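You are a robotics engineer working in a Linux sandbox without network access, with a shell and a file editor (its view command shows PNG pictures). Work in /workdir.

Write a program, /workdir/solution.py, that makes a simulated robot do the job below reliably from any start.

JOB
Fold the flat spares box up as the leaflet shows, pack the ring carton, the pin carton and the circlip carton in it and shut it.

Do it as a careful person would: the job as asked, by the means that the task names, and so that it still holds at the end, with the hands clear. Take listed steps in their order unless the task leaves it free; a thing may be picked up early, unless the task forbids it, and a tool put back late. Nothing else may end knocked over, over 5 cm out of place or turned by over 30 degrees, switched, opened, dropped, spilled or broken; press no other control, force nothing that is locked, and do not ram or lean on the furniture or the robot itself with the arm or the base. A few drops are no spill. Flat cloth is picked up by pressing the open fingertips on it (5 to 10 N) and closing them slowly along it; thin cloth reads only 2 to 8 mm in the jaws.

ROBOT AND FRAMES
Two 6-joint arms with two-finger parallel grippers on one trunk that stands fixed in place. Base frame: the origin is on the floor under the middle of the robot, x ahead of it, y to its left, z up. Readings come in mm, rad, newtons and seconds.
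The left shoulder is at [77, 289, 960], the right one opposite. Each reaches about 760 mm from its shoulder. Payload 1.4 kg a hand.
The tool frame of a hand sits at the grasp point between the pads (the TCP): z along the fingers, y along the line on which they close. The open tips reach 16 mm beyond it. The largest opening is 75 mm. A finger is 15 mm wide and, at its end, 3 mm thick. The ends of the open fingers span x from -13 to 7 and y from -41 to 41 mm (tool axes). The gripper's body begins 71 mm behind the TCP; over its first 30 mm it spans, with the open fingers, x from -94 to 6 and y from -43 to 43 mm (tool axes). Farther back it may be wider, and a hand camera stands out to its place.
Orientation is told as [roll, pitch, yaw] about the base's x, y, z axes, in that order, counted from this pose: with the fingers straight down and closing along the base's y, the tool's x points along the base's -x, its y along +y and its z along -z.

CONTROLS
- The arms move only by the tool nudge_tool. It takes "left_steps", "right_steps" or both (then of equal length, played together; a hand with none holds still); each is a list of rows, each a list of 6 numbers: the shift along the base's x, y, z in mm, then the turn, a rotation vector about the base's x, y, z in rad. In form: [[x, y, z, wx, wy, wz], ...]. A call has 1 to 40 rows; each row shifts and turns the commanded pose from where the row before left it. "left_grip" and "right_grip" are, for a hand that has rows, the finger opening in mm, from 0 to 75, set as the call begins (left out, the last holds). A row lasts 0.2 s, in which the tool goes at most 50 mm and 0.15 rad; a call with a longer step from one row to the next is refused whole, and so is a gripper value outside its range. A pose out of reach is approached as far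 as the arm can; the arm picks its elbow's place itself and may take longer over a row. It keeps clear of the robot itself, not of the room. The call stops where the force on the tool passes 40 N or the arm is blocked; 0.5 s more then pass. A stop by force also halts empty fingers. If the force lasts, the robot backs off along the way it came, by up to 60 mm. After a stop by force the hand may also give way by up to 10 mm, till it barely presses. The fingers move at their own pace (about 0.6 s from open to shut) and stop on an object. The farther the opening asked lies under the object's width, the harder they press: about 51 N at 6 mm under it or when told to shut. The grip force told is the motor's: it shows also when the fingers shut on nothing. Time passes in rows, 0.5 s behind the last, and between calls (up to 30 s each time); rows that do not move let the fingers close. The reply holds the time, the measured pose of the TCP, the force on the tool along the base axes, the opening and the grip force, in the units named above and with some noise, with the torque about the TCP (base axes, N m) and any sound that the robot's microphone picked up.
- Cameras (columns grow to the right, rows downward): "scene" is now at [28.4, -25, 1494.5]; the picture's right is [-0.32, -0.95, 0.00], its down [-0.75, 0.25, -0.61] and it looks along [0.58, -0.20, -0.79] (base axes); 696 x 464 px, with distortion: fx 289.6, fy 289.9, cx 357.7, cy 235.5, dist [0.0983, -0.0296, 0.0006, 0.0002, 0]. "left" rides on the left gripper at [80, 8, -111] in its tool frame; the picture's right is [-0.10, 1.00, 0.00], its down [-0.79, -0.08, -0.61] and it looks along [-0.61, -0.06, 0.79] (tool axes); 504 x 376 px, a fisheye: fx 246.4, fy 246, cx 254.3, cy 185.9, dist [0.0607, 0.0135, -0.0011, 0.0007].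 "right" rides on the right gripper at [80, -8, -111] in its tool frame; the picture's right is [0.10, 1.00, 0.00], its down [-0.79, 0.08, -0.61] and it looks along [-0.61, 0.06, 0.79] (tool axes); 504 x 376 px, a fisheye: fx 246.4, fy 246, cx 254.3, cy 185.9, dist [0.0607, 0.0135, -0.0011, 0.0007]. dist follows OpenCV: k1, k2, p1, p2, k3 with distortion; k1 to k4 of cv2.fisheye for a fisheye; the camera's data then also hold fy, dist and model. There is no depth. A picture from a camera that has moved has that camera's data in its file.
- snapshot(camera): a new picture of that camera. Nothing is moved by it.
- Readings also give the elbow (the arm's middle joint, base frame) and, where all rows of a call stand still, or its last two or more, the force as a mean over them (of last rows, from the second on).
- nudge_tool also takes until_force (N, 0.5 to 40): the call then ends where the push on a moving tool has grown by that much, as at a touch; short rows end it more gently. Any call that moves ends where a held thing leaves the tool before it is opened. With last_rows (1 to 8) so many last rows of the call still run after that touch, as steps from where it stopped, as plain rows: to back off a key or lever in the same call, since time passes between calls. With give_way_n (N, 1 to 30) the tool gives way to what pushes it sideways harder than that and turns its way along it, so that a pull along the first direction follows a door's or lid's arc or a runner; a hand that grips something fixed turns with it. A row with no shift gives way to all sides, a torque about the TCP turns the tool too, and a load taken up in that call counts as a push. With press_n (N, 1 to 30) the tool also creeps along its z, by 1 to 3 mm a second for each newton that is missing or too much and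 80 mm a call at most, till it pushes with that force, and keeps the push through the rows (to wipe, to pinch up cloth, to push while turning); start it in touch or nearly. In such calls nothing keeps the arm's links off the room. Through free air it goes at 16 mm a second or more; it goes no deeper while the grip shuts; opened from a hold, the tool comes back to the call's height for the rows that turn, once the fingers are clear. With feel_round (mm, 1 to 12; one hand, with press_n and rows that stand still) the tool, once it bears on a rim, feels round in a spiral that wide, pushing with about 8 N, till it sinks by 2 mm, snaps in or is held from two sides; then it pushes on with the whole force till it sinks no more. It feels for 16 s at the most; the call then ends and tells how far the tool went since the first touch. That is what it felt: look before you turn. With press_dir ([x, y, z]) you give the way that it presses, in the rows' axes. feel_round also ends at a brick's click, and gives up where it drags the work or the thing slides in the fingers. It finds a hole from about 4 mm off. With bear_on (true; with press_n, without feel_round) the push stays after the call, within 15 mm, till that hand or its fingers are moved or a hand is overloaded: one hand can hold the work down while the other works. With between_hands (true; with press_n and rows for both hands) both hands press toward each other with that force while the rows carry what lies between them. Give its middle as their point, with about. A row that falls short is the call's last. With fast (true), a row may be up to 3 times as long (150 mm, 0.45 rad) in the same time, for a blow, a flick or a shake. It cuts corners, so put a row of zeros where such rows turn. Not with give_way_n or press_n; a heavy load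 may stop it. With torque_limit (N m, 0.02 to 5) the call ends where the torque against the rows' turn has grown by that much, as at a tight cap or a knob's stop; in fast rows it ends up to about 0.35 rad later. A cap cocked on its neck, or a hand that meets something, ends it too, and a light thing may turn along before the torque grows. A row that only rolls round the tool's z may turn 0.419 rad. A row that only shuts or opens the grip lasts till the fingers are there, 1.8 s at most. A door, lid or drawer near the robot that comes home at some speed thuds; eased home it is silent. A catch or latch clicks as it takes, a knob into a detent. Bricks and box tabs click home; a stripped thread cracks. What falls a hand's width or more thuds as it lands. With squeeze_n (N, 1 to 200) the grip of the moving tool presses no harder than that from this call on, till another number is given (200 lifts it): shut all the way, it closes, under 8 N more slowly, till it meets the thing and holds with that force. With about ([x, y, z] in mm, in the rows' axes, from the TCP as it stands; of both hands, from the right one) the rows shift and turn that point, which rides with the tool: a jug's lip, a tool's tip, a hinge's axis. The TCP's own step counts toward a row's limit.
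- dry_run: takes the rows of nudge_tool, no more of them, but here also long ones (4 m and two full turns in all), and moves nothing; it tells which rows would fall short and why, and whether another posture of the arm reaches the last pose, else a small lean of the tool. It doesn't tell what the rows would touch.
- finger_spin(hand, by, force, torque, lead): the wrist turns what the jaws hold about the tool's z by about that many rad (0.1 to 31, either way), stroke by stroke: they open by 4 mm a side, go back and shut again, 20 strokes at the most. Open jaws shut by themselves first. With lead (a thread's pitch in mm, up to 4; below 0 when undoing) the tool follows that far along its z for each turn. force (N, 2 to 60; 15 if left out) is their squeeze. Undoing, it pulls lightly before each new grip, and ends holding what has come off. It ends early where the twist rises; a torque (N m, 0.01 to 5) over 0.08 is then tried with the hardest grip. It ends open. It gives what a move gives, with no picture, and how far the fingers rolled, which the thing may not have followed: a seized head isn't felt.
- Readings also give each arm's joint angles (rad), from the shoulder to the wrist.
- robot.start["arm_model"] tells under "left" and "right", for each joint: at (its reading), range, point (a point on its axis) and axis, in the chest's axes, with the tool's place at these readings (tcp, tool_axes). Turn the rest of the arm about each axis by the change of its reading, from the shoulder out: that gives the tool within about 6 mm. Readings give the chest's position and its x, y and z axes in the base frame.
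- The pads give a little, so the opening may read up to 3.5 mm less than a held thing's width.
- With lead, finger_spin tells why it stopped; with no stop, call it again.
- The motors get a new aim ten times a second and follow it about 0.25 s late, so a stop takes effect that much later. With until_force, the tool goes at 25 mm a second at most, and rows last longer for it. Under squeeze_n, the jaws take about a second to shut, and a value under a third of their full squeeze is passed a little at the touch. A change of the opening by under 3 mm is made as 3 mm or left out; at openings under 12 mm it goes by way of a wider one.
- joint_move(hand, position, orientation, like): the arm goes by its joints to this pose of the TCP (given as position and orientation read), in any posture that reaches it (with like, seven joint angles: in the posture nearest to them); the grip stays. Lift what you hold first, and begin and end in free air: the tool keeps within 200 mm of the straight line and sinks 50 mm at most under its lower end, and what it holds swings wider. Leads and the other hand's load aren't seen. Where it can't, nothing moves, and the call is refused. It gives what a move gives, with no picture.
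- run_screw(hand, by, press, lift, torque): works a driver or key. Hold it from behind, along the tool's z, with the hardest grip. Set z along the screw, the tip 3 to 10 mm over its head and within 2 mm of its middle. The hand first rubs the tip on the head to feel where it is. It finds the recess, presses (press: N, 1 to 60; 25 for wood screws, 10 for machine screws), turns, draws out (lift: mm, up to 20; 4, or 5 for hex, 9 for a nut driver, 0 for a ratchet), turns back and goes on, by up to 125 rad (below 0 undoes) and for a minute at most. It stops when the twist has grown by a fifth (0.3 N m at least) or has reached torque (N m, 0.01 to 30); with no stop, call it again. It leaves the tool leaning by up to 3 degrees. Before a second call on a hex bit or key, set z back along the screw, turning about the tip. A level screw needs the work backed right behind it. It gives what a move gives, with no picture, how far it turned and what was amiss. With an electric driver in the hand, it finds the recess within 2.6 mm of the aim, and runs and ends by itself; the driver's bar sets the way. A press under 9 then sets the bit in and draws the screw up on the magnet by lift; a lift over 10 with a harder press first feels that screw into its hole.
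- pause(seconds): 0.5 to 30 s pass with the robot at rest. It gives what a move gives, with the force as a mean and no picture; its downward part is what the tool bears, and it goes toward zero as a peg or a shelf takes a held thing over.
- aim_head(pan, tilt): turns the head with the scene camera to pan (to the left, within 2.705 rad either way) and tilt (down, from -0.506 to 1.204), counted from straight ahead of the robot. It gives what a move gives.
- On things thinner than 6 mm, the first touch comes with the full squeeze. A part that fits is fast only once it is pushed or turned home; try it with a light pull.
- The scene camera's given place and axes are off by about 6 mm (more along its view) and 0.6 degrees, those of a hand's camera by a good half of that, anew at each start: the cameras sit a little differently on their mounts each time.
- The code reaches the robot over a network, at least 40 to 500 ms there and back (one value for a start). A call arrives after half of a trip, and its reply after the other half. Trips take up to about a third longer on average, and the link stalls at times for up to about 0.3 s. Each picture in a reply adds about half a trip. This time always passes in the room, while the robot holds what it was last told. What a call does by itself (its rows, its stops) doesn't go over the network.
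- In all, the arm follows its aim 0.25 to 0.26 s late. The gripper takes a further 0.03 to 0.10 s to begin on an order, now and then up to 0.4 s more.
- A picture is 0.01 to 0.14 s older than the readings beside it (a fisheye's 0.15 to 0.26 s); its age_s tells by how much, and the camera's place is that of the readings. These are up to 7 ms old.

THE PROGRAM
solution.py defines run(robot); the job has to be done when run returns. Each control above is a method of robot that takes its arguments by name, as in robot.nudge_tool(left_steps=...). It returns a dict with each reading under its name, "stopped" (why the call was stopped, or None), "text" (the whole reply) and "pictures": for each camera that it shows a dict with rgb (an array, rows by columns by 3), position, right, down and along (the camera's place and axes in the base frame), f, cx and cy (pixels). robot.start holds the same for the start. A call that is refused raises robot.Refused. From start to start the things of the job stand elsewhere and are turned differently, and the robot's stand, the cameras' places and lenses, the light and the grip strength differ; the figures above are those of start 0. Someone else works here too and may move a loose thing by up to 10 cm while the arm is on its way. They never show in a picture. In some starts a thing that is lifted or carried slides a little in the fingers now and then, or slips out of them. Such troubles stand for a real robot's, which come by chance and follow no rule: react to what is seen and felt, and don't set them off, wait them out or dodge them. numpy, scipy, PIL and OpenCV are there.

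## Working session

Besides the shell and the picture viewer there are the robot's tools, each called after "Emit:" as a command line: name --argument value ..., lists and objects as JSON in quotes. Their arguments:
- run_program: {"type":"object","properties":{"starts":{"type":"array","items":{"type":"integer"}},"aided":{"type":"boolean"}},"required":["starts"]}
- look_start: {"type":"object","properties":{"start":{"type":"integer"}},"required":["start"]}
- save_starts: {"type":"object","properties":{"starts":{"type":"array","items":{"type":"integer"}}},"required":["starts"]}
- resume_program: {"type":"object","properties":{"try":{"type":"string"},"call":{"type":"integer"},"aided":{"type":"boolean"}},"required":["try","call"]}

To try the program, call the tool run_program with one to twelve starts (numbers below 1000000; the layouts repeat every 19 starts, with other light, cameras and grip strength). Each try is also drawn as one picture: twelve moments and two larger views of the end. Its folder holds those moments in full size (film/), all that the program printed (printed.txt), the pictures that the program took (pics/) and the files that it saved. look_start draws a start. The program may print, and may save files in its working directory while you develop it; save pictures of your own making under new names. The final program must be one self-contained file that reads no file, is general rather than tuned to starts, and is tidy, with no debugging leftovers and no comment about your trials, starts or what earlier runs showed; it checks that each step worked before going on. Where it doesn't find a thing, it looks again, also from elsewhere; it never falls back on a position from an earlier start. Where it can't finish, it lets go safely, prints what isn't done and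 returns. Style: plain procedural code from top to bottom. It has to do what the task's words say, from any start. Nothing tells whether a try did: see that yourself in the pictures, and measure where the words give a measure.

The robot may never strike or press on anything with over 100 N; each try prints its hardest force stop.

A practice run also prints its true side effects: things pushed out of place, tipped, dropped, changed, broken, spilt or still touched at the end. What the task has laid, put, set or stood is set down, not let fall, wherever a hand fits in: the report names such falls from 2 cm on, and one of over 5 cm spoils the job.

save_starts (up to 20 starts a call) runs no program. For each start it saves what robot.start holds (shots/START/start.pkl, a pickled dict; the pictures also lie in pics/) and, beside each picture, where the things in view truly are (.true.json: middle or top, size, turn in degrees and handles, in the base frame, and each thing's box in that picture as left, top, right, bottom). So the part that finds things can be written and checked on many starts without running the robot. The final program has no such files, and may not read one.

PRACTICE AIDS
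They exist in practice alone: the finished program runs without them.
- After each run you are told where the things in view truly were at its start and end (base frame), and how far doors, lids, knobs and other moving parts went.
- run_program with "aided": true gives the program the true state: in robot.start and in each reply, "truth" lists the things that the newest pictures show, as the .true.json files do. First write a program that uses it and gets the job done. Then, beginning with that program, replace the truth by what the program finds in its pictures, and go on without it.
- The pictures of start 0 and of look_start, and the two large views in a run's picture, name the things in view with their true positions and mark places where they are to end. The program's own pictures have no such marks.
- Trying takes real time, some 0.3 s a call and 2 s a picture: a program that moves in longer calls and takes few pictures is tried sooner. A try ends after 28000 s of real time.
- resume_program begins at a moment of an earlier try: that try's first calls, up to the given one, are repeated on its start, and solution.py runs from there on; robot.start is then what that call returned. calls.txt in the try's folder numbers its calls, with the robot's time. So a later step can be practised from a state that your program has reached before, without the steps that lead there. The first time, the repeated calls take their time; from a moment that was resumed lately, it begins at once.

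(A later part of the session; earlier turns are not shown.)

```bash
cd /workdir && ./p "" 170
```

```text
== 036_start4
--- restand at call 182, clock 406
   plan right cost 0.19 total 1.00 at [-144.6  -30. ] z [  0.  47. -88.] x [  0. -88. -47.] hold [ 0. 40.] [ 10. -59. -80.]
 188 r 0.81/88 box 379 131 743.1 y1.2 (372 136 y2) s- 73 fe- 75 be- 76 s+ 66 fe+ 75 be+ 78
      17/17 of 17 off [ 4.9 -0.1  0.3] extra 0.0 s- 90 fe- 75 be- 76 s+ 66 fe+ 75 be+ 78
      held s- 91 fe- 75 be- 76 s+ 66 fe+ 75 be+ 78
 193 r 0.97/75 box 380 131 743.0 y0.5 (372 136 y2) s- 81 fe- 75 be- 76 s+ 66 fe+ 75 be+ 78
   plan right cost 0.23 total 0.65 at [144.6 -30. ] z [ 21.  47. -86.] x [-90.  44.   2.] hold [ 0. 40.] [0. 0. 0.]
 195 r 1.00/92 box 384 129 743.1 y-0.3 (372 136 y2) s- 81 fe- 75 be- 76 s+ 66 fe+ 75 be+ 78
      22/22 of 22 off [-3.2 -1.4  0.5] extra 0.0 s- 81 fe- 75 be- 76 s+ 91 fe+ 75 be+ 78
      held s- 81 fe- 75 be- 76 s+ 91 fe+ 75 be+ 78
 200 r 0.29/30 box 384 129 743.1 y-0.3 (372 135 y2) s- 81 fe- 75 be- 76 s+ 76 fe+ 75 be+ 78
--- frontlift at call 200, clock 467
   plan right cost 0.53 total 1.06 at [ -15.  -170.6] z [  0.  10. -99.] x [-100.    0.   -0.] hold [0. 0.] [  6. -31. -95.]
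 206 r 1.00/110 box 379 134 743.2 y1.1 (372 136 y2) s- 81 fe- 75 be- 76 s+ 76 fe+ 75 be+ 78
      down 6 [-0.3 -1.   0.1]
      slid True [-2.2 -3.9  0.2]
      11/10 of 62 off [ 0.1 -2.1  0.2] extra 0.0 s- 81 fe- 75 be- 76 s+ 76 fe+ 75 be+ 78 fr 4 rim 2 in 2
      21/21 of 62 off [-0.  -2.3  0.4] extra -0.2 s- 81 fe- 75 be- 76 s+ 76 fe+ 75 be+ 78 fr 7 rim 5 in 5
      29/31 of 62 off [-0.3 -1.7  0.4] extra -0.3 s- 81 fe- 75 be- 76 s+ 76 fe+ 75 be+ 78 fr 10 rim 8 in 7
      38/40 of 62 off [-0.5 -0.7  0.2] extra -0.3 s- 81 fe- 75 be- 76 s+ 76 fe+ 75 be+ 78 fr 13 rim 10 in 9
      62/48 of 62 off [ 5.4 29.  -6.3] extra -0.2 s- 81 fe- 75 be- 76 s+ 76 fe+ 75 be+ 78
 217 r 0.88/118 box 379 125 742.8 y0.9 (372 135 y2) s- 81 fe- 75 be- 76 s+ 76 fe+ 75 be+ 78
   plan right cost 0.55 total 0.55 at [   0.  -170.6] z [  0.  10. -99.] x [-100.   -0.   -0.] hold [0. 0.] [0. 0. 0.]
 219 r 0.99/110 box 386 129 742.4 y0.9 (372 135 y2) s- 81 fe- 75 be- 76 s+ 76 fe+ 75 be+ 78
      down 6 [-3.1 -4.7 -0.2]
      slid True [-4.8 -0.5  0.2]
      13/10 of 62 off [-0.7  0.5  0. ] extra 0.0 s- 81 fe- 75 be- 76 s+ 76 fe+ 75 be+ 78 fr 5 rim 3 in 3
      21/23 of 62 off [-0.8  0.3 -0. ] extra -0.5 s- 81 fe- 75 be- 76 s+ 76 fe+ 75 be+ 78 fr 8 rim 6 in 5
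      30/31 of 62 off [-0.8  0.8 -0.2] extra -0.4 s- 81 fe- 75 be- 76 s+ 76 fe+ 75 be+ 78 fr 11 rim 8 in 7
      38/40 of 62 off [-0.8  1.1 -0.5] extra -0.3 s- 81 fe- 75 be- 76 s+ 76 fe+ 75 be+ 78 fr 14 rim 10 in 9
      47/48 of 62 off [-0.7  3.2 -1.8] extra -0.2 s- 81 fe- 75 be- 76 s+ 76 fe+ 75 be+ 78
      62/57 of 62 off [ 8.7 33.7 -1.8] extra -0.2 s- 81 fe- 75 be- 76 s+ 76 fe+ 75 be+ 78
 231 r 0.91/124 box 381 125 741.9 y0.6 (372 135 y2) s- 81 fe- 75 be- 76 s+ 76 fe+ 75 be+ 78
   plan right cost 0.55 total 0.55 at [   0.  -170.6] z [  0.  10. -99.] x [-100.   -0.   -0.] hold [0. 0.] [0. 0. 0.]
 233 r 1.00/110 box 385 129 741.6 y0.7 (372 135 y2) s- 81 fe- 75 be- 76 s+ 76 fe+ 75 be+ 78
      down 6 [-4.2 -3.5 -0.2]
      slid True [-4.2 -0.2  0.1]
      10/10 of 62 off [-1.1  0.3 -0. ] extra 0.0 s- 81 fe- 75 be- 76 s+ 76 fe+ 75 be+ 78 fr 5 rim 2
      20/20 of 62 off [-1.4  0.4 -0.1] extra -0.1 s- 81 fe- 75 be- 76 s+ 76 fe+ 75 be+ 78 fr 8 rim 5 in 4
      29/30 of 62 off [-1.3  0.6 -0.2] extra -0.2 s- 81 fe- 75 be- 76 s+ 76 fe+ 75 be+ 78 fr 12 rim 7 in 6
      37/39 of 62 off [-1.3  1.2 -0.6] extra -0.2 s- 81 fe- 75 be- 76 s+ 76 fe+ 75 be+ 78 fr 14 rim 9 in 8
      46/47 of 62 off [-1.2  1.4 -0.6] extra -0.1 s- 81 fe- 75 be- 76 s+ 76 fe+ 75 be+ 78 fr 17 rim 11 in 10
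      56/56 of 62 off [-1.4  1.6 -1. ] extra -0.0 s- 81 fe- 75 be- 76 s+ 76 fe+ 75 be+ 78 fr 23 rim 11 in 10
      62/62 of 62 off [-1.3  2.4 -0. ] extra -0.1 s- 81 fe- 75 be- 76 s+ 76 fe+ 75 be+ 78 fr 27 rim 11 in 10
 246 r 0.98/143 box 382 126 741.4 y0.5 (372 135 y2) s- 81 fe- 75 be- 76 s+ 76 fe+ 75 be+ 78 fr 9
   plan right cost 0.77 total 1.48 at [  15.  -170.6] z [ 31.  10. -95.] x [-95.   3. -31.] hold [0. 0.] [0. 0. 0.]
 248 r 1.00/65 box 383 128 741.3 y0.7 (372 135 y2) s- 81 fe- 75 be- 76 s+ 76 fe+ 75 be+ 78 fr 9
      slid False [0.8 2.6 0.2]
      15/15 of 95 off [-0.6 -0.4  0.1] extra 0.0 s- 81 fe- 75 be- 76 s+ 76 fe+ 75 be+ 78 fr 17 rim 2 in 2
      30/30 of 95 off [-0.9 -0.3  0. ] extra -0.2 s- 81 fe- 75 be- 76 s+ 76 fe+ 75 be+ 78 fr 22 rim 5 in 4
      45/45 of 95 off [-0.6  0.2 -0.2] extra -0.3 s- 81 fe- 75 be- 76 s+ 76 fe+ 75 be+ 78 fr 29 rim 8 in 6
      58/60 of 95 off [-0.5 -0.1  0.2] extra -0.3 s- 81 fe- 75 be- 76 s+ 76 fe+ 75 be+ 78 fr 35 rim 8 in 7
      70/73 of 95 off [-0.5 -0.2  0.1] extra -0.3 s- 80 fe- 76 be- 76 s+ 76 fe+ 75 be+ 78 fr 42 rim 8 in 7
      84/85 of 95 off [-0.8 -0.3  0.3] extra -0.0 s- 78 fe- 78 be- 76 s+ 75 fe+ 75 be+ 78 fr 50 rim 8 in 7
      94/95 of 95 off [-0.4 -0.3  0.6] extra 0.1 s- 77 fe- 79 be- 76 s+ 74 fe+ 77 be+ 78 fr 56 rim 8 in 7
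 260 r 0.98/65 box 381 125 741.0 y1.2 (372 135 y2) s- 77 fe- 75 be- 76 s+ 74 fe+ 75 be+ 78 fr 28
--- roll at call 260, clock 573
   plan right cost 0.03 total 1.16 at 0 z [ 13.  -0. -99.] x [-99.  -0. -13.] hold [ 0. 40.] [ 21. -64. -74.]
 265 r 0.90/107 box 379 125 741.5 y1.7 (372 135 y2) s- 77 fe- 75 be- 76 s+ 74 fe+ 75 be+ 78 fr 28
      11/14 of 176 off [-5.  -4.4  2.8] extra 0.0 s- 77 fe- 75 be- 76 s+ 74 fe+ 75 be+ 78 fr 40 rim 2
      26/25 of 176 off [-4.8 -2.2  2.2] extra 0.3 s- 77 fe- 75 be- 76 s+ 74 fe+ 75 be+ 78 fr 47 rim 4 in 3
      39/41 of 176 off [-2.  -2.8  3.8] extra 0.0 s- 76 fe- 77 be- 76 s+ 74 fe+ 75 be+ 78 fr 52 rim 5 in 5
      55/54 of 176 off [-2.3 -1.8  2.8] extra 0.1 s- 75 fe- 79 be- 76 s+ 72 fe+ 78 be+ 78 fr 59 rim 7 in 6
      74/69 of 176 off [ 1.8 -0.3  0.8] extra -0.2 s- 74 fe- 83 be- 76 s+ 71 fe+ 82 be+ 78 fr 71 rim 7 in 6
      95/89 of 176 off [ 2.6 -0.2  0.6] extra -1.0 s- 74 fe- 88 be- 76 s+ 71 fe+ 87 be+ 78 fr 83 rim 7 in 6
      115/110 of 176 off [2.7 1.5 2.6] extra -1.0 s- 74 fe- 106 be- 76 s+ 71 fe+ 102 be+ 78 fr 94 rim 10 in 8
      131/129 of 176 off [2.9 5.  3.2] extra -1.0 s- 73 fe- 117 be- 76 s+ 70 fe+ 110 be+ 78 fr 97 rim 29 in 13
      142/145 of 176 off [2.1 6.3 2.2] extra -1.0 s- 73 fe- 119 be- 76 s+ 73 fe+ 119 be+ 78 fr 97 rim 46 in 13
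      144/156 of 176 off [3.3 9.1 2.2] extra -0.7 s- 74 fe- 123 be- 76 s+ 74 fe+ 123 be+ 78 fr 97 rim 50 in 15
      145/158 of 176 off [4.  8.1 1.8] extra 0.7 s- 76 fe- 124 be- 76 s+ 75 fe+ 125 be+ 78 fr 97 rim 53 in 16
      147/159 of 176 off [4.1 7.3 1.6] extra 2.3 s- 76 fe- 126 be- 76 s+ 76 fe+ 126 be+ 78 fr 97 rim 54 in 17
      148/161 of 176 off [3.1 6.1 0.9] extra 3.8 s- 77 fe- 126 be- 76 s+ 77 fe+ 127 be+ 78 fr 96 rim 55 in 18
      148/162 of 176 off [3.8 7.5 1.2] extra 4.0 s- 78 fe- 127 be- 76 s+ 77 fe+ 128 be+ 78 fr 96 rim 56 in 18
      149/162 of 176 off [2.9 6.2 0.5] extra 4.0 s- 78 fe- 128 be- 76 s+ 78 fe+ 128 be+ 78 fr 96 rim 57 in 18
--- end at call 284, clock 606
```

```bash
cd /workdir && ls runs/036_start4/pics | tail -8; cat dev/mont.py; python3 dev/mont.py 036 m1 0 0 504 376 1.3 2 $(ls runs/036_start4/pics | grep png | tail -3 | head -2 | sed 's/.png//')
```

```text
309_right.json
309_right.png
327_left.json
327_left.png
328_right.json
328_right.png
329_scene.json
329_scene.png
"""mont.py RUN OUT x0 y0 x1 y1 scale cols names...: crops side by side"""
import sys,glob,cv2,numpy as np
d=sorted(glob.glob('/workdir/runs/'+(sys.argv[1] if '_' in sys.argv[1] else '%03d_*'%int(sys.argv[1]))))[0]
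x0,y0,x1,y1=map(int,sys.argv[3:7]); s=float(sys.argv[7]); cols=int(sys.argv[8]); ims=[]
for n in sys.argv[9:]:
    f=glob.glob(f'{d}/pics/{n}*.png')[0]; im=cv2.imread(f)[y0:y1,x0:x1]
    im=cv2.resize(im,None,fx=s,fy=s,interpolation=cv2.INTER_CUBIC); cv2.putText(im,n,(4,16),0,.55,(0,255,255),1); ims.append(im)
while len(ims)%cols: ims.append(0*ims[0])
cv2.imwrite('/workdir/pics/'+sys.argv[2]+'.png',np.vstack([np.hstack(ims[i:i+cols]) for i in range(0,len(ims),cols)]))
```

View /workdir/pics/m1.png

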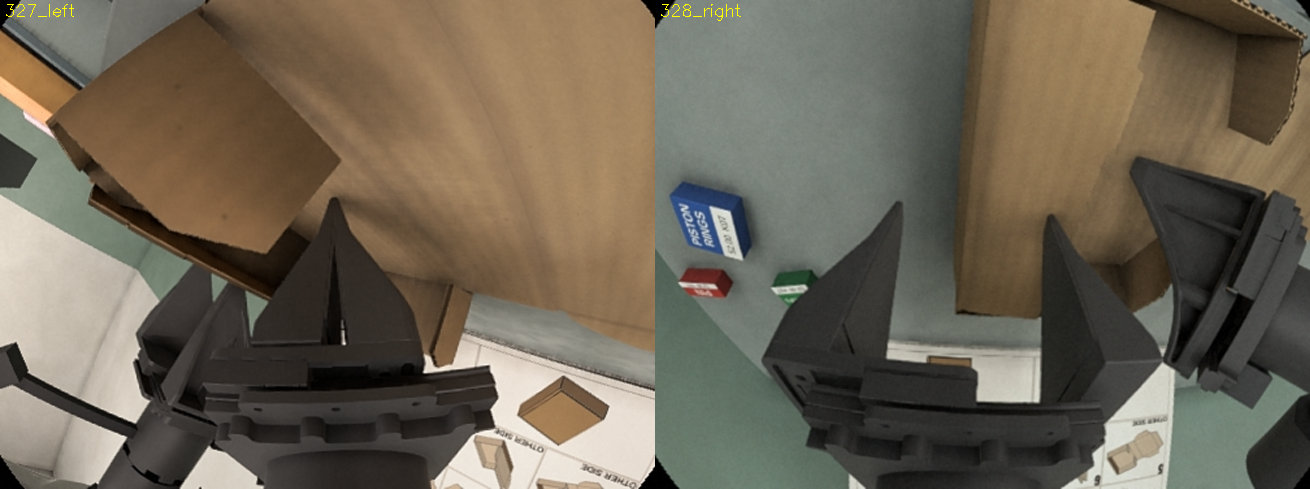

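```bash
cd /workdir && ls && wc -l src/*.py dev/*.py && cat src/a_base.py
```

```text
build.py
dev
p
pics
runs
shots
solution.py
src
start0
   287 src/a_base.py
   178 src/b_state.py
   253 src/c_vision.py
   150 src/d_motion.py
    79 src/e_survey.py
   332 src/f_plan.py
   335 src/g_fold.py
    98 src/z_dev.py
    26 dev/bodyfit.py
    14 dev/bodyfit2.py
    16 dev/calls.py
    23 dev/common.py
    40 dev/errfit.py
    40 dev/exp1.py
    35 dev/exp2.py
    23 dev/exp3.py
    18 dev/fing.py
    61 dev/flatfit.py
    37 dev/geo.py
    32 dev/kin.py
    21 dev/lagfit.py
    23 dev/leads.py
   936 dev/lib.py
     9 dev/mont.py
    17 dev/offline.py
    15 dev/rect.py
    16 dev/refine.py
     9 dev/scan.py
    41 dev/sil.py
    25 dev/stiff.py
    13 dev/top.py
    32 dev/x1.py
    37 dev/x2.py
    29 dev/x3.py
    43 dev/x4.py
    16 dev/x5.py
    44 dev/x6.py
    24 dev/x7.py
     7 dev/x8.py
    33 dev/x9.py
  3467 total
"""Folds a flat mailer box, packs three cartons in it and shuts it.

Lengths are in mm and angles in rad unless a name says otherwise. A pose is a
pair (position, rotation matrix) in the robot's base frame. The box frame has
its origin in the middle of the floor panel, u along the creases of the front
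and back walls, v toward the lid and w up.
"""
from types import SimpleNamespace

import cv2
import numpy as np
from scipy.spatial.transform import Rotation

HANDS = ("left", "right")
OTHER = {"left": "right", "right": "left"}
EX, EY, EZ = np.eye(3)
DOWN = np.diag([-1.0, 1.0, -1.0])
DEG = np.pi / 180


class Failed(Exception):
    """A step of the job could not be done."""


# ---------------------------------------------------------------- geometry

def unit(v):
    v = np.asarray(v, float)
    return v / np.maximum(np.linalg.norm(v, axis=-1, keepdims=True), 1e-12)


def turn(rotvec):
    return Rotation.from_rotvec(rotvec).as_matrix()


def turn_between(start, end):
    return Rotation.from_matrix(end @ np.swapaxes(start, -1, -2)).as_rotvec()


def spin(axis, angle):
    """Rotation matrices about base axis 0, 1 or 2."""
    angle = np.asarray(angle, float)
    i, j = (axis + 1) % 3, (axis + 2) % 3
    m = np.zeros(angle.shape + (3, 3))
    m[..., axis, axis] = 1
    m[..., i, i] = m[..., j, j] = np.cos(angle)
    m[..., j, i] = np.sin(angle)
    m[..., i, j] = -np.sin(angle)
    return m


def place(pose, points):
    return np.asarray(points, float) @ pose[1].T + pose[0]


def local(pose, points):
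    return (np.asarray(points, float) - pose[0]) @ pose[1]


def wrap(angle):
    return (angle + np.pi) % (2 * np.pi) - np.pi


def project(lens, pose, points):
    """Pixels of base-frame points for a camera at pose."""
    q = local(pose, points)
    d = lens["dist"]
    if lens["model"] == "fisheye":
        r = np.hypot(q[..., 0], q[..., 1])
        angle = np.minimum(np.arctan2(r, q[..., 2]), 1.9)
        t = angle ** 2
        scale = angle * (1 + t * (d[0] + t * (d[1] + t * (d[2] + t * d[3])))) / np.maximum(r, 1e-9)
        x, y = q[..., 0] * scale, q[..., 1] * scale
    else:
        depth = np.maximum(q[..., 2], 1.0)
        a, b = q[..., 0] / depth, q[..., 1] / depth
        t = np.minimum(a * a + b * b, 3.0)
        k = 1 + t * (d[0] + t * (d[1] + t * d[4]))
        x = a * k + 2 * d[2] * a * b + d[3] * (t + 2 * a * a)
        y = b * k + 2 * d[3] * a * b + d[2] * (t + 2 * b * b)
    return np.stack([lens["f"] * x + lens["cx"], lens["fy"] * y + lens["cy"]], -1)


def told_pose(picture):
    u, _, vt = np.linalg.svd(np.array([picture[k] for k in ("right", "down", "along")], float).T)
    return np.array(picture["position"], float), u @ vt


# ---------------------------------------------------------------- the arms

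ARM_BASE = {"left": np.array([60.0, 300.0, 960.0]), "right": np.array([60.0, -300.0, 960.0])}
SHOULDER, UPPER_ARM, WRIST_DROP = 20.0, 264.0, 74.0
FOREARM = np.array([245.0, 0.0, 60.0])
WRIST_IN_TOOL = np.array([-44.0, 0.0, -166.3])
JOINT_LOW = np.array([-2.5, -1.536, 0.035, -1.536, -1.536, -2.059])
JOINT_HIGH = np.array([2.5, 2.059, 3.054, 1.536, 1.536, 2.059])
LINK_MASS = np.array([1.3, 0.95, 0.45, 0.4, 0.75])


def chain(hand, q):
    """Tool position and rotation, and a point on and the axis of each joint."""
    q = np.asarray(q, float)
    yaw = spin(2, q[..., 0])
    fore = q[..., 1] + q[..., 2] - np.pi / 2
    pitch = yaw @ spin(1, fore + q[..., 3] - np.pi / 2)
    side = pitch @ spin(0, q[..., 4])
    rot = side @ spin(2, q[..., 5]) @ DOWN
    shoulder = ARM_BASE[hand] + yaw[..., 0] * SHOULDER
    elbow = shoulder + (yaw @ spin(1, q[..., 1]))[..., 2] * UPPER_ARM
    knuckle = elbow + yaw @ spin(1, fore) @ FOREARM
    wrist = knuckle - pitch[..., 2] * WRIST_DROP
    points = np.stack([ARM_BASE[hand] + 0 * wrist, shoulder, elbow, knuckle, wrist, wrist], -2)
    axes = np.stack([yaw[..., 2], yaw[..., 1], yaw[..., 1], yaw[..., 1], pitch[..., 0], side[..., 2]], -2)
    return wrist - rot @ WRIST_IN_TOOL, rot, points, axes


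def solve_joints(hand, position, rot):
    """Joint angles for tool poses, and how far (rad) they stay inside their ranges."""
    wrist = position + rot @ WRIST_IN_TOOL - ARM_BASE[hand]
    q0 = np.arctan2(wrist[..., 1], wrist[..., 0])
    m = spin(2, -q0) @ rot @ DOWN
    q4 = -np.arcsin(np.clip(m[..., 1, 2], -1, 1))
    pitch = np.arctan2(m[..., 0, 2], m[..., 2, 2])
    q5 = np.arctan2(m[..., 1, 0], m[..., 1, 1])
    r = np.hypot(wrist[..., 0], wrist[..., 1]) - SHOULDER + WRIST_DROP * np.sin(pitch)
    z = wrist[..., 2] + WRIST_DROP * np.cos(pitch)
    fore = np.linalg.norm(FOREARM)
    cos_bend = (r * r + z * z - UPPER_ARM ** 2 - fore ** 2) / (2 * UPPER_ARM * fore)
    bend = np.arccos(np.clip(cos_bend, -1, 1))
    q1 = np.arctan2(r, z) - np.arctan2(fore * np.sin(bend), UPPER_ARM + fore * np.cos(bend))
    q2 = bend + np.arctan2(FOREARM[2], FOREARM[0])
    q = np.stack([q0, q1, q2, pitch - q1 - q2 + np.pi, q4, q5], -1)
    room = np.minimum(q - JOINT_LOW, JOINT_HIGH - q).min(-1)
    return q, np.minimum(room, bend - 0.2 - np.maximum(cos_bend - 1, 0) * 3)


def gravity_load(hand, q):
    """Rough torque (N m) of the arm's weight about each joint."""
    tool, _, points, axes = chain(hand, q)
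    ends = np.concatenate([points[..., 1:5, :], (0.75 * points[..., 5, :] + 0.25 * tool)[..., None, :],
                           (0.45 * points[..., 5, :] + 0.55 * tool)[..., None, :]], -2)
    middles = (ends[..., :-1, :] + ends[..., 1:, :]) / 2
    lever = middles[..., None, :, :] - points[..., :, None, :]
    carried = np.arange(1, 6)[None, :] >= np.arange(6)[:, None]
    moment = (lever * (carried * LINK_MASS)[..., None]).sum(-2)
    return -9.81e-3 * (moment[..., 1] * axes[..., 0] - moment[..., 0] * axes[..., 1])


def twist_matrix(points, axes, at):
    """Shift and turn of the point at for a unit turn about each axis."""
    return np.vstack([np.cross(axes, at - points).T, axes.T])


# The hand, in tool axes. A finger is a claw: rows give z, its x from and to, and its thickness.
FINGER = np.array([[16, -5, 6, 2.5], [8, -11, 6.7, 3.5], [0, -18, 7.3, 6], [-10, -27, 8, 8.5], [-22, -37, 9, 12],
                   [-40, -55, 10.5, 19], [-50, -75, 11.5, 24], [-62, -94, 12, 25]])
TIP = np.array([0.5, 0.0, 16.0])


def finger_points(opening, side):
    z = np.array([16, 12, 8, 4, 0, -5, -10, -16, -22, -28, -34, -40, -45, -50, -56, -62.0])
    back, front, thick = (np.interp(-z, -FINGER[:, 0], FINGER[:, k]) for k in (1, 2, 3))
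    return np.array([[x, side * (opening / 2 + y), z[i]] for i in range(len(z))
                     for x in np.linspace(back[i], front[i], 2 + int((front[i] - back[i]) / 25))
                     for y in (0, thick[i])])


def grid_points(xs, ys, zs):
    return np.stack(np.meshgrid(xs, ys, zs), -1).reshape(-1, 3).astype(float)


PALM = grid_points(np.linspace(-94, 15, 5), np.linspace(-48, 48, 5), [-63, -92])
BARREL = np.array([[-44 + 32 * np.cos(a), 32 * np.sin(a), z]
                   for a in np.arange(8) * np.pi / 4 for z in (-120, -160, -195)])
CAMERA_BODY = np.vstack([grid_points([68, 108], [-25, 25], [-102, -142]), grid_points([15, 40], [-6, 6], [-120])])


def hand_parts(opening):
    return [finger_points(opening, 1), finger_points(opening, -1), PALM, BARREL, CAMERA_BODY]


# ---------------------------------------------------------------- the box

HALF_CARD = 1.5
WALL_U, WALL_V, WALL_H = 96.5, 71.5, 48.1


def mirrored(half):
    return half + [(-u, v) for u, v in half[::-1]]


def box_panels():
    """Name, parent, a point of its crease, the way it extends from there, and its flat outline."""
    panels = [("floor", None, (0, 0), (0, 0), mirrored([(96.5, -71.5), (96.5, 71.5)]))]
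    for s, tag in ((-1, "-"), (1, "+")):
        side = [(96.5, -68.3), (144.6, -68.3), (144.6, 68.3), (96.5, 68.3)]
        front = [(99.8, -68.3), (99.8, -126.8), (132, -126.8), (142.7, -107), (142.7, -68.3)]
        back = [(99.8, 68.3), (142.4, 68.3), (142.4, 105), (132.2, 124), (99.8, 124)]
        panels += [("side" + tag, "floor", (s * 96.5, 0), (s, 0), [(s * u, v) for u, v in side]),
                   ("front ear" + tag, "side" + tag, (0, -68.3), (0, -1), [(s * u, v) for u, v in front]),
                   ("back ear" + tag, "side" + tag, (0, 68.3), (0, 1), [(s * u, v) for u, v in back])]
    panels += [("front", "floor", (0, -71.5), (0, -1), mirrored([(97.8, -119.6), (97.8, -71.5)])),
               ("rim", "front", (0, -119.6), (0, -1), mirrored([(94, -126.6), (94, -119.6)])),
               ("inner", "rim", (0, -126.6), (0, -1), mirrored([(91, -170.6), (94, -126.6)])),
               ("back", "floor", (0, 71.5), (0, 1), mirrored([(96, 71.5), (96, 119.6)])),
               ("lid", "back", (0, 119.6), (0, 1), mirrored([(92, 119.6), (92, 252.6)])),
               ("flap", "lid", (0, 252.6), (0, 1), mirrored([(86, 252.6), (75.5, 292)]))]
    wing = [(92, 127), (104, 130.5), (112, 138.3), (122, 152.3), (131.4, 171), (131.4, 231), (92, 245)]
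    for s, tag in ((-1, "-"), (1, "+")):
        panels.append(("wing" + tag, "lid", (s * 92, 0), (s, 0), [(s * u, v) for u, v in wing]))
    names = [p[0] for p in panels]
    made = []
    for name, parent, point, way, outline in panels:
        corners = np.array(outline, float)
        ahead = np.roll(corners, -1, 0) - corners
        normals = unit(ahead[:, ::-1] * [1, -1])
        normals *= np.sign(((corners - corners.mean(0)) * normals).sum(1))[:, None]
        index = len(made)
        made.append(SimpleNamespace(
            name=name, parent=names.index(parent) if parent else -1, point=np.array([*point, 0.0]),
            way=np.array([*way, 0.0]), axis=np.cross([*way, 0.0], EZ), corners=corners, normals=normals,
            limits=(corners * normals).sum(1),
            line=(made[names.index(parent)].line + [index]) if parent else []))
    return made


PANELS = box_panels()
INDEX = {p.name: i for i, p in enumerate(PANELS)}
TAG = {-1: "-", 1: "+"}
MOVED_BY = np.array([[k in p.line for k in range(1, len(PANELS))] for p in PANELS])


def panel_poses(box, folds):
    """Pose of every panel's flat coordinates; folds has the crease angle of each panel but the floor."""
    poses = [box]
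    for panel, angle in zip(PANELS[1:], folds):
        rot = turn(panel.axis * angle)
        parent = poses[panel.parent]
        poses.append((place(parent, panel.point - rot @ panel.point), parent[1] @ rot))
    return poses


def outside(panel, flat_points):
    """How far points of a panel's plane lie outside its outline (below 0: inside)."""
    return (flat_points[..., :2] @ panel.normals.T - panel.limits).max(-1)


def panel_distance(panel, pose, points):
    q = local(pose, points)
    return np.hypot(np.maximum(outside(panel, q), 0), q[..., 2]) - HALF_CARD


def ray_depths(poses, eye, points, grow=0.0):
    """For each panel, where the rays from eye meet it, as a share of the way to points."""
    depths = np.full((len(PANELS), len(points)), np.inf)
    for k, (panel, pose) in enumerate(zip(PANELS, poses)):
        start = local(pose, eye)
        way = (points - eye) @ pose[1]
        share = -start[2] / np.where(np.abs(way[:, 2]) < 1e-9, 1e-9, way[:, 2])
        hit = (share > 0) & (outside(panel, start + way * share[:, None]) < grow)
        depths[k, hit] = share[hit]
    return depths


def outline_samples(step=5.0):
    """Points on the panels' edges: panel, place, outward normal, and whether the edge is a crease."""
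    rows = []
    for k, panel in enumerate(PANELS):
        for a, b, normal in zip(panel.corners, np.roll(panel.corners, -1, 0), panel.normals):
            length = np.linalg.norm(b - a)
            beyond = (a + b) / 2 + 0.5 * normal
            own = k > 0 and outside(PANELS[panel.parent], beyond) < 0
            if any(c.parent == k and outside(c, beyond) < 0 for c in PANELS) or length < 9:
                continue
            for s in np.linspace(3, length - 3, max(2, int(length / step))):
                p = a + (b - a) * s / length
                if panel.name == "inner" and normal[1] < -0.9:
                    if min(abs(abs(p[0]) - 35.5), abs(abs(p[0]) - 68.5)) < 3:
                        continue
                    p = p - [0, 3.1 * (35.5 < abs(p[0]) < 68.5)]
                rows.append([k, *p, 0, *normal, 0, own])
    rows = np.array(rows)
    return SimpleNamespace(panel=rows[:, 0].astype(int), at=rows[:, 1:4], normal=rows[:, 4:7], crease=rows[:, 7] > 0)


EDGES = outline_samples()
```

```bash
cd /workdir && cat src/b_state.py src/d_motion.py
```

```text
# ---------------------------------------------------------------- what is known
# One Kalman filter holds the box's pose, its crease angles, the head camera's error and, for each
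# arm, the errors that lie between its motors' readings and its true hand and camera.

BOX, FOLDS, HEAD = slice(0, 6), slice(6, 20), slice(20, 26)
JOINT_TERMS = 7
ARM_SPREAD = np.concatenate([
    [.015, .015, .015, .04, .04, .04], [.002, .002, .002, .003, .003, .003], [.008] * 6, [.008] * 6,
    [0, .001, .002, .01, .02, .02], [.002, .001, .001, .002, .002, .003], [0, 0, 0, .003, .003, .003],
    [3, 3, 3, .006, .006, .006], [2.5, 2.5, 2.5, .005, .005, .005]]) + 1e-6
ARM = {hand: slice(26 + i * len(ARM_SPREAD), 26 + (i + 1) * len(ARM_SPREAD)) for i, hand in enumerate(HANDS)}
HOME_JOINTS = np.array([0.0, 0.5, 1.6, 0.8, 0.0, 0.0])
TABLE_GUESS = 740.0
JOINT_LAG = np.array([.007, .006, .016, .016, .014, .013])
LAG_PER_LOAD = np.array([0, .0019, 0, .003, 0, 0])
JOINT_STIFFNESS = np.array([80.0, 80.0, 80.0, 10.0, 10.0, 10.0])  # N m per rad between aim and reading
JOINT_FLEX = np.array([.0006, .0006, .0012, .008, .009, .009])     # rad per N m between reading and link


def told_tool(reply, hand):
    rot = Rotation.from_euler("xyz", reply[hand + "_orientation"]).as_matrix() @ DOWN
    return np.array(reply[hand + "_position"], float), rot


def new_job(robot):
    start = robot.start
    spread = np.concatenate([[1, 1, 15, 1e-4, 1e-4, 1e-2], [1e-3] * 14, [4, 4, 6, .008, .008, .008],
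                             ARM_SPREAD, ARM_SPREAD])
    job = SimpleNamespace(robot=robot, x=np.zeros(len(spread)), cov=np.diag(spread ** 2), arms={}, reply=start,
                          obstacles={}, leaflet=(EX, 2000.0), random=np.random.default_rng(0), variety=0.0)
    job.x[2] = TABLE_GUESS + HALF_CARD
    for hand in HANDS:
        tool = told_tool(start, hand)
        camera = told_pose(start["pictures"][hand])
        q = solve_joints(hand, *tool)[0]
        job.arms[hand] = SimpleNamespace(
            q=q, aim=q.copy(), way=np.zeros(6), opening=start[hand + "_grip_width"], lost=0.001,
            mount=(local(tool, camera[0]), tool[1].T @ camera[1]), lag_scale=np.ones(6), holds=None)
    return job


def box_pose(x):
    return x[:3].copy(), spin(2, x[5]) @ spin(1, x[4]) @ spin(0, x[3])


def fold(job, name):
    return job.x[FOLDS][INDEX[name] - 1]


def expect(job, name, angle, spread):
    """Tells the filter that a crease has been moved."""
    i = FOLDS.start + INDEX[name] - 1
    job.x[i] = angle
    job.cov[i, :] = job.cov[:, i] = 0
    job.cov[i, i] = spread ** 2


def loosen(job, shift=0.0, folds=0.0):
    """Tells the filter that the box may have slid and its creases may have crept."""
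    i = np.array([0, 1, 5])
    job.cov[i, i] += (shift * np.array([1, 1, 1 / 120])) ** 2
    i = np.arange(FOLDS.start, FOLDS.stop)
    job.cov[i, i] += (folds * (job.x[FOLDS] > 3 * DEG)) ** 2


def joint_terms(hand, q, way):
    """What each joint's error is made of: a constant, a wandering rest, runout, sag and play."""
    load = gravity_load(hand, q)
    one = np.ones_like(load)
    return np.stack([one, one, np.sin(q - HOME_JOINTS), np.cos(q - HOME_JOINTS) - 1,
                     load - [0, 7, 5, 0.4, 0, 0], way * one, np.tanh(load / 0.05)], -2)


def arm_errors(job, hand):
    values = job.x[ARM[hand]].reshape(-1, 6)
    return values[:JOINT_TERMS], values[JOINT_TERMS], values[JOINT_TERMS + 1]


def true_chain(job, hand, q, way):
    joints, foot, _ = arm_errors(job, hand)
    position, rot, points, axes = chain(hand, q + (joint_terms(hand, q, way) * joints).sum(-2))
    lean = (ARM_BASE[hand] + foot[:3], turn(foot[3:]))
    return (place(lean, position - ARM_BASE[hand]), lean[1] @ rot,
            place(lean, points - ARM_BASE[hand]), axes @ lean[1].T)


def joint_lag(job, hand, q):
    """How far each joint stays behind its aim through friction."""
    return (JOINT_LAG + LAG_PER_LOAD * np.abs(gravity_load(hand, q))) * job.arms[hand].lag_scale


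def joint_strain(job, hand):
    """The torque (N m) with which each joint pushes, beyond what friction explains."""
    arm = job.arms[hand]
    lag = 1.2 * joint_lag(job, hand, arm.q)
    return JOINT_STIFFNESS * (arm.aim - arm.q - np.clip(arm.aim - arm.q, -lag, lag))


def tool_pose(job, hand):
    arm = job.arms[hand]
    return true_chain(job, hand, arm.q - JOINT_FLEX * joint_strain(job, hand), arm.way)[:2]


def tip_place(job, hand, tip=TIP):
    return place(tool_pose(job, hand), tip)


def motor_joints(job, hand, position, rot):
    """The joint readings at which the true hand has these poses, and their room to the joints' ends."""
    joints, foot, _ = arm_errors(job, hand)
    lean = (ARM_BASE[hand] + foot[:3], turn(foot[3:]))
    true, room = solve_joints(hand, local(lean, position) + ARM_BASE[hand], lean[1].T @ rot)
    q = true - joints[0]
    q = true - (joint_terms(hand, q, 0.0) * joints).sum(-2)
    slack = np.minimum(np.minimum(q - JOINT_LOW, JOINT_HIGH - q).min(-1), q[..., 2] - 0.44)
    return q, np.where(room < -0.1, room, slack)


def camera_mount(job, hand):
    mount, error = job.arms[hand].mount, arm_errors(job, hand)[2]
    return mount[0] + error[:3], turn(error[3:]) @ mount[1]


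def camera_state(job, name, picture):
    """The camera's true pose, and how a change of the filter's state shifts and turns it."""
    told = told_pose(picture)
    slope = np.zeros((6, len(job.x)))
    if name == "scene":
        error = job.x[HEAD]
        slope[:, HEAD] = np.kron(np.eye(2), told[1])
        return (place(told, error[:3]), told[1] @ turn(error[3:])), slope
    arm = job.arms[name]
    rot = told[1] @ arm.mount[1].T
    q = solve_joints(name, told[0] - rot @ arm.mount[0], rot)[0]
    position, rot, points, axes = true_chain(job, name, q, arm.way)
    mount = camera_mount(job, name)
    eye = place((position, rot), mount[0])
    twist = twist_matrix(points, axes, eye)
    foot = np.hstack([np.eye(6)[:, :3], twist_matrix(ARM_BASE[name], np.eye(3), eye)])
    slope[:, ARM[name]] = np.hstack([twist * term for term in joint_terms(name, q, arm.way)]
                                    + [foot, np.kron(np.eye(2), rot)])
    return (eye, rot @ mount[1]), slope


def absorb(job, slope, prior, change, posterior):
    """Takes into the filter what a fit found out about the quantities slope @ state."""
    gain = np.linalg.solve(prior, slope @ job.cov).T
    job.x = job.x + gain @ change
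    job.cov = job.cov - gain @ (prior - posterior) @ gain.T
    job.cov = (job.cov + job.cov.T) / 2


def take_reply(job, reply):
    job.reply = reply
    for hand in HANDS:
        arm = job.arms[hand]
        q = solve_joints(hand, *told_tool(reply, hand))[0]
        keep = np.exp(-np.linalg.norm(q - arm.q) ** 1.5 / 0.8)
        i = np.arange(6, 12) + ARM[hand].start
        job.x[i] *= keep
        job.cov[i, :] *= keep
        job.cov[:, i] *= keep
        job.cov[i, i] += (1 - keep ** 2) * ARM_SPREAD[6:12] ** 2
        arm.q, arm.opening = q, reply[hand + "_grip_width"]


def arm_shapes(job, hand):
    """Point clouds whose hulls cover the hand and the arm's links."""
    arm = job.arms[hand]
    position, rot, points, axes = true_chain(job, hand, arm.q, arm.way)
    ball = unit(grid_points([-1, 0, 1], [-1, 0, 1], [-1, 0, 1]))
    links = [np.concatenate([a + (b - a) * s + ball * radius for s in np.linspace(0, 1, 4)])
             for a, b, radius in ((points[0] - [0, 0, 60], points[1], 60), (points[1], points[2], 58),
                                  (points[2], points[3], 62), (points[3], points[4], 62),
                                  (points[4], points[4] + 80 * axes[4], 38))]
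    return [place((position, rot), part) for part in hand_parts(arm.opening)] + links


# ---------------------------------------------------------------- moving

ROW_SHIFT, ROW_TURN = 46.0, 0.14
MOST_LEAD = 95.0  # how far the motors' aim may lie beyond the hand before the arm counts as blocked


def lead_joints(job, hand, path, offset=0.0):
    """Aims that make the joints follow path in spite of their friction, and the way each last went."""
    arm = job.arms[hand]
    lag = joint_lag(job, hand, path)
    play = arm_errors(job, hand)[0][5]
    before, way = arm.q + play * arm.way - JOINT_FLEX * joint_strain(job, hand), arm.way.copy()
    aims = []
    for q, dead, push in zip(path, lag, offset + 0 * path):
        way = np.clip(way + (q - before) / 0.0015, -1, 1)
        aims.append(q + way * (dead - play) + push)
        before = q
    return np.array(aims), way


def rows_for(hand, aims):
    """Splits each step between aims so that no row is too long. Returns the number of rows for each step."""
    position, rot = chain(hand, aims)[:2]
    shift = np.linalg.norm(np.diff(position, axis=0), axis=1)
    angle = np.linalg.norm(turn_between(rot[:-1], rot[1:]), axis=1)
    return np.maximum(np.ceil(np.maximum(shift / ROW_SHIFT, angle / ROW_TURN) * 1.04), 1).astype(int)


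def send(job, aims, grips=None, rest=0, **options):
    """Plays joint aims (the same number for each hand named). Returns why it stopped early, or None."""
    aims = {hand: np.vstack([job.arms[hand].aim, a, np.repeat(a[-1:], rest, 0)]) for hand, a in aims.items()}
    parts = np.max([rows_for(hand, a) for hand, a in aims.items()], 0)
    times = np.r_[0, np.concatenate([k + np.arange(1, n + 1) / n for k, n in enumerate(parts)])]
    aims = {hand: np.stack([np.interp(times, np.arange(len(a)), a[:, j]) for j in range(6)], 1)
            for hand, a in aims.items()}
    for first in range(0, len(times) - 1, 40):
        call = dict(options)
        for hand, a in aims.items():
            position, rot = chain(hand, a[first:first + 41])[:2]
            rows = np.hstack([np.diff(position, axis=0), turn_between(rot[:-1], rot[1:])])
            call[hand + "_steps"] = rows.round(6).tolist()
            if first == 0 and grips and grips.get(hand) is not None:
                call[hand + "_grip"] = float(grips[hand])
            job.arms[hand].aim = a[first:first + 41][-1]
        reply = job.robot.nudge_tool(**call)
        take_reply(job, reply)
        if reply["stopped"] or "out of reach" in reply["text"]:
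            for hand in aims:
                job.arms[hand].aim, job.arms[hand].lost = job.arms[hand].q.copy(), 0.03
            return reply["stopped"] or "out of reach"
    return None


def follow(job, paths, grips=None, rest=0, free=False, pushes=None, beside=None, **options):
    """Moves true hands through poses, one for each row. With free, nothing touches them at the end."""
    aims, ways, starts = dict(beside or {}), {}, {}
    for hand, (positions, rots) in paths.items():
        q, room = motor_joints(job, hand, positions, rots)
        if room.min() < -0.03:
            raise Failed(f"the {hand} hand cannot reach where it is needed")
        offset = push_offset(hand, q, pushes[hand]) if pushes and hand in pushes else 0.0
        aims[hand], ways[hand] = lead_joints(job, hand, q, offset)
        lead = np.linalg.norm(chain(hand, aims[hand])[0] - chain(hand, q)[0], axis=1, keepdims=True)
        aims[hand] = aims[hand] - offset * np.maximum(1 - MOST_LEAD / lead, 0)
        aims[hand] = np.clip(aims[hand], JOINT_LOW + 0.005, JOINT_HIGH - 0.005)
        starts[hand] = np.vstack([job.arms[hand].q, q])
    stopped = send(job, aims, grips, rest, **options)
    for hand in paths:
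        job.arms[hand].way = ways[hand]
        if free and not stopped:
            learn_lag(job, hand, starts[hand])
    return stopped


def learn_lag(job, hand, path):
    """After a free move, corrects the aim that the robot is thought to hold, by where the joints came to rest."""
    arm = job.arms[hand]
    went = np.array([(path[-1] - path[k]) * arm.way for k in range(max(len(path) - 4, 0), len(path) - 1)]).max(0)
    clear = went > 0.006 + 2 * (arm.lost > 0.01) * JOINT_LAG
    lag = joint_lag(job, hand, arm.q)
    miss = (arm.aim - arm.q - arm.way * lag) * clear
    gain = arm.lost ** 2 / (arm.lost ** 2 + 0.003 ** 2)
    arm.aim = arm.aim - gain * miss
    arm.lag_scale = np.clip(arm.lag_scale + 0.08 * (1 - gain) * miss * arm.way / lag, 0.6, 1.6)
    arm.lost = np.hypot(np.sqrt(1 - gain * clear) * arm.lost, 0.0005)


def push_offset(hand, q, forces):
    """How far beyond q the joints have to be aimed for the fingertips to press with these forces (N)."""
    position, rot, points, axes = chain(hand, q)
    lever = np.cross(axes, (position + rot @ TIP)[..., None, :] - points) / 1000
    return (lever * np.asarray(forces, float)[..., None, :]).sum(-1) * (1 / JOINT_STIFFNESS + JOINT_FLEX)


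def line(start, end, step=25.0, tip=TIP, rows=None):
    """Poses from start (left out) to end that move the point tip along a straight line."""
    a, b = place(start, tip), place(end, tip)
    rotvec = turn_between(start[1], end[1])
    rows = rows or int(max(np.linalg.norm(b - a) / step, np.linalg.norm(rotvec) / min(step / 220, 0.11))) + 1
    share = np.arange(1, rows + 1)[:, None] / rows
    rots = turn(share * rotvec) @ start[1]
    return a + share * (b - a) - rots @ tip, rots


def at_tip(point, rot, tip=TIP):
    return np.asarray(point, float) - rot @ tip, rot


def joined(*paths):
    return np.concatenate([p[0] for p in paths]), np.concatenate([p[1] for p in paths])


def settle(job, hand, pose, tip=TIP, within=1.2, tries=4):
    """Corrects a free hand till the point tip is where pose puts it."""
    for _ in range(tries):
        if np.linalg.norm(tip_place(job, hand, tip) - place(pose, tip)) < within:
            break
        follow(job, {hand: line(tool_pose(job, hand), pose, tip=tip, rows=1)}, free=True)


def slide(job, hand, pose, step=25.0, grip=None, tip=TIP, free=True, **options):
    return follow(job, {hand: line(tool_pose(job, hand), pose, step, tip)}, {hand: grip}, free=free, **options)


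def swing(job, goals, grips=None, rest=0):
    """Moves hands by their joints to true poses."""
    ends = {hand: motor_joints(job, hand, *pose)[0] for hand, pose in goals.items()}
    rows = max(int(max(np.abs(q - job.arms[hand].q).max() / 0.11,
                       np.linalg.norm(goals[hand][0] - tool_pose(job, hand)[0]) / 38)) for hand, q in ends.items()) + 2
    share = np.sin(np.arange(1, rows + 1)[:, None] / rows * 1.2) / np.sin(1.2)
    paths = {hand: true_chain(job, hand, job.arms[hand].q + share * (q - job.arms[hand].q), 0.0)[:2]
             for hand, q in ends.items()}
    return follow(job, paths, grips, rest, free=True)


def hand_rotation(heading, lean, lean_heading=None):
    """The fingers' tips lean toward lean_heading; upright, the camera looks toward heading."""
    lean_heading = heading if lean_heading is None else lean_heading
    return spin(2, lean_heading) @ spin(1, -np.asarray(lean)) @ spin(2, heading - np.asarray(lean_heading)) @ DOWN


def bearing(hand, point):
    return np.arctan2(point[1] - ARM_BASE[hand][1], point[0] - ARM_BASE[hand][0])


def park_pose(hand):
    side = np.sign(ARM_BASE[hand][1])
    return np.array([290.0, side * 450, 985.0]), hand_rotation(side * 0.55, 0.15)
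```

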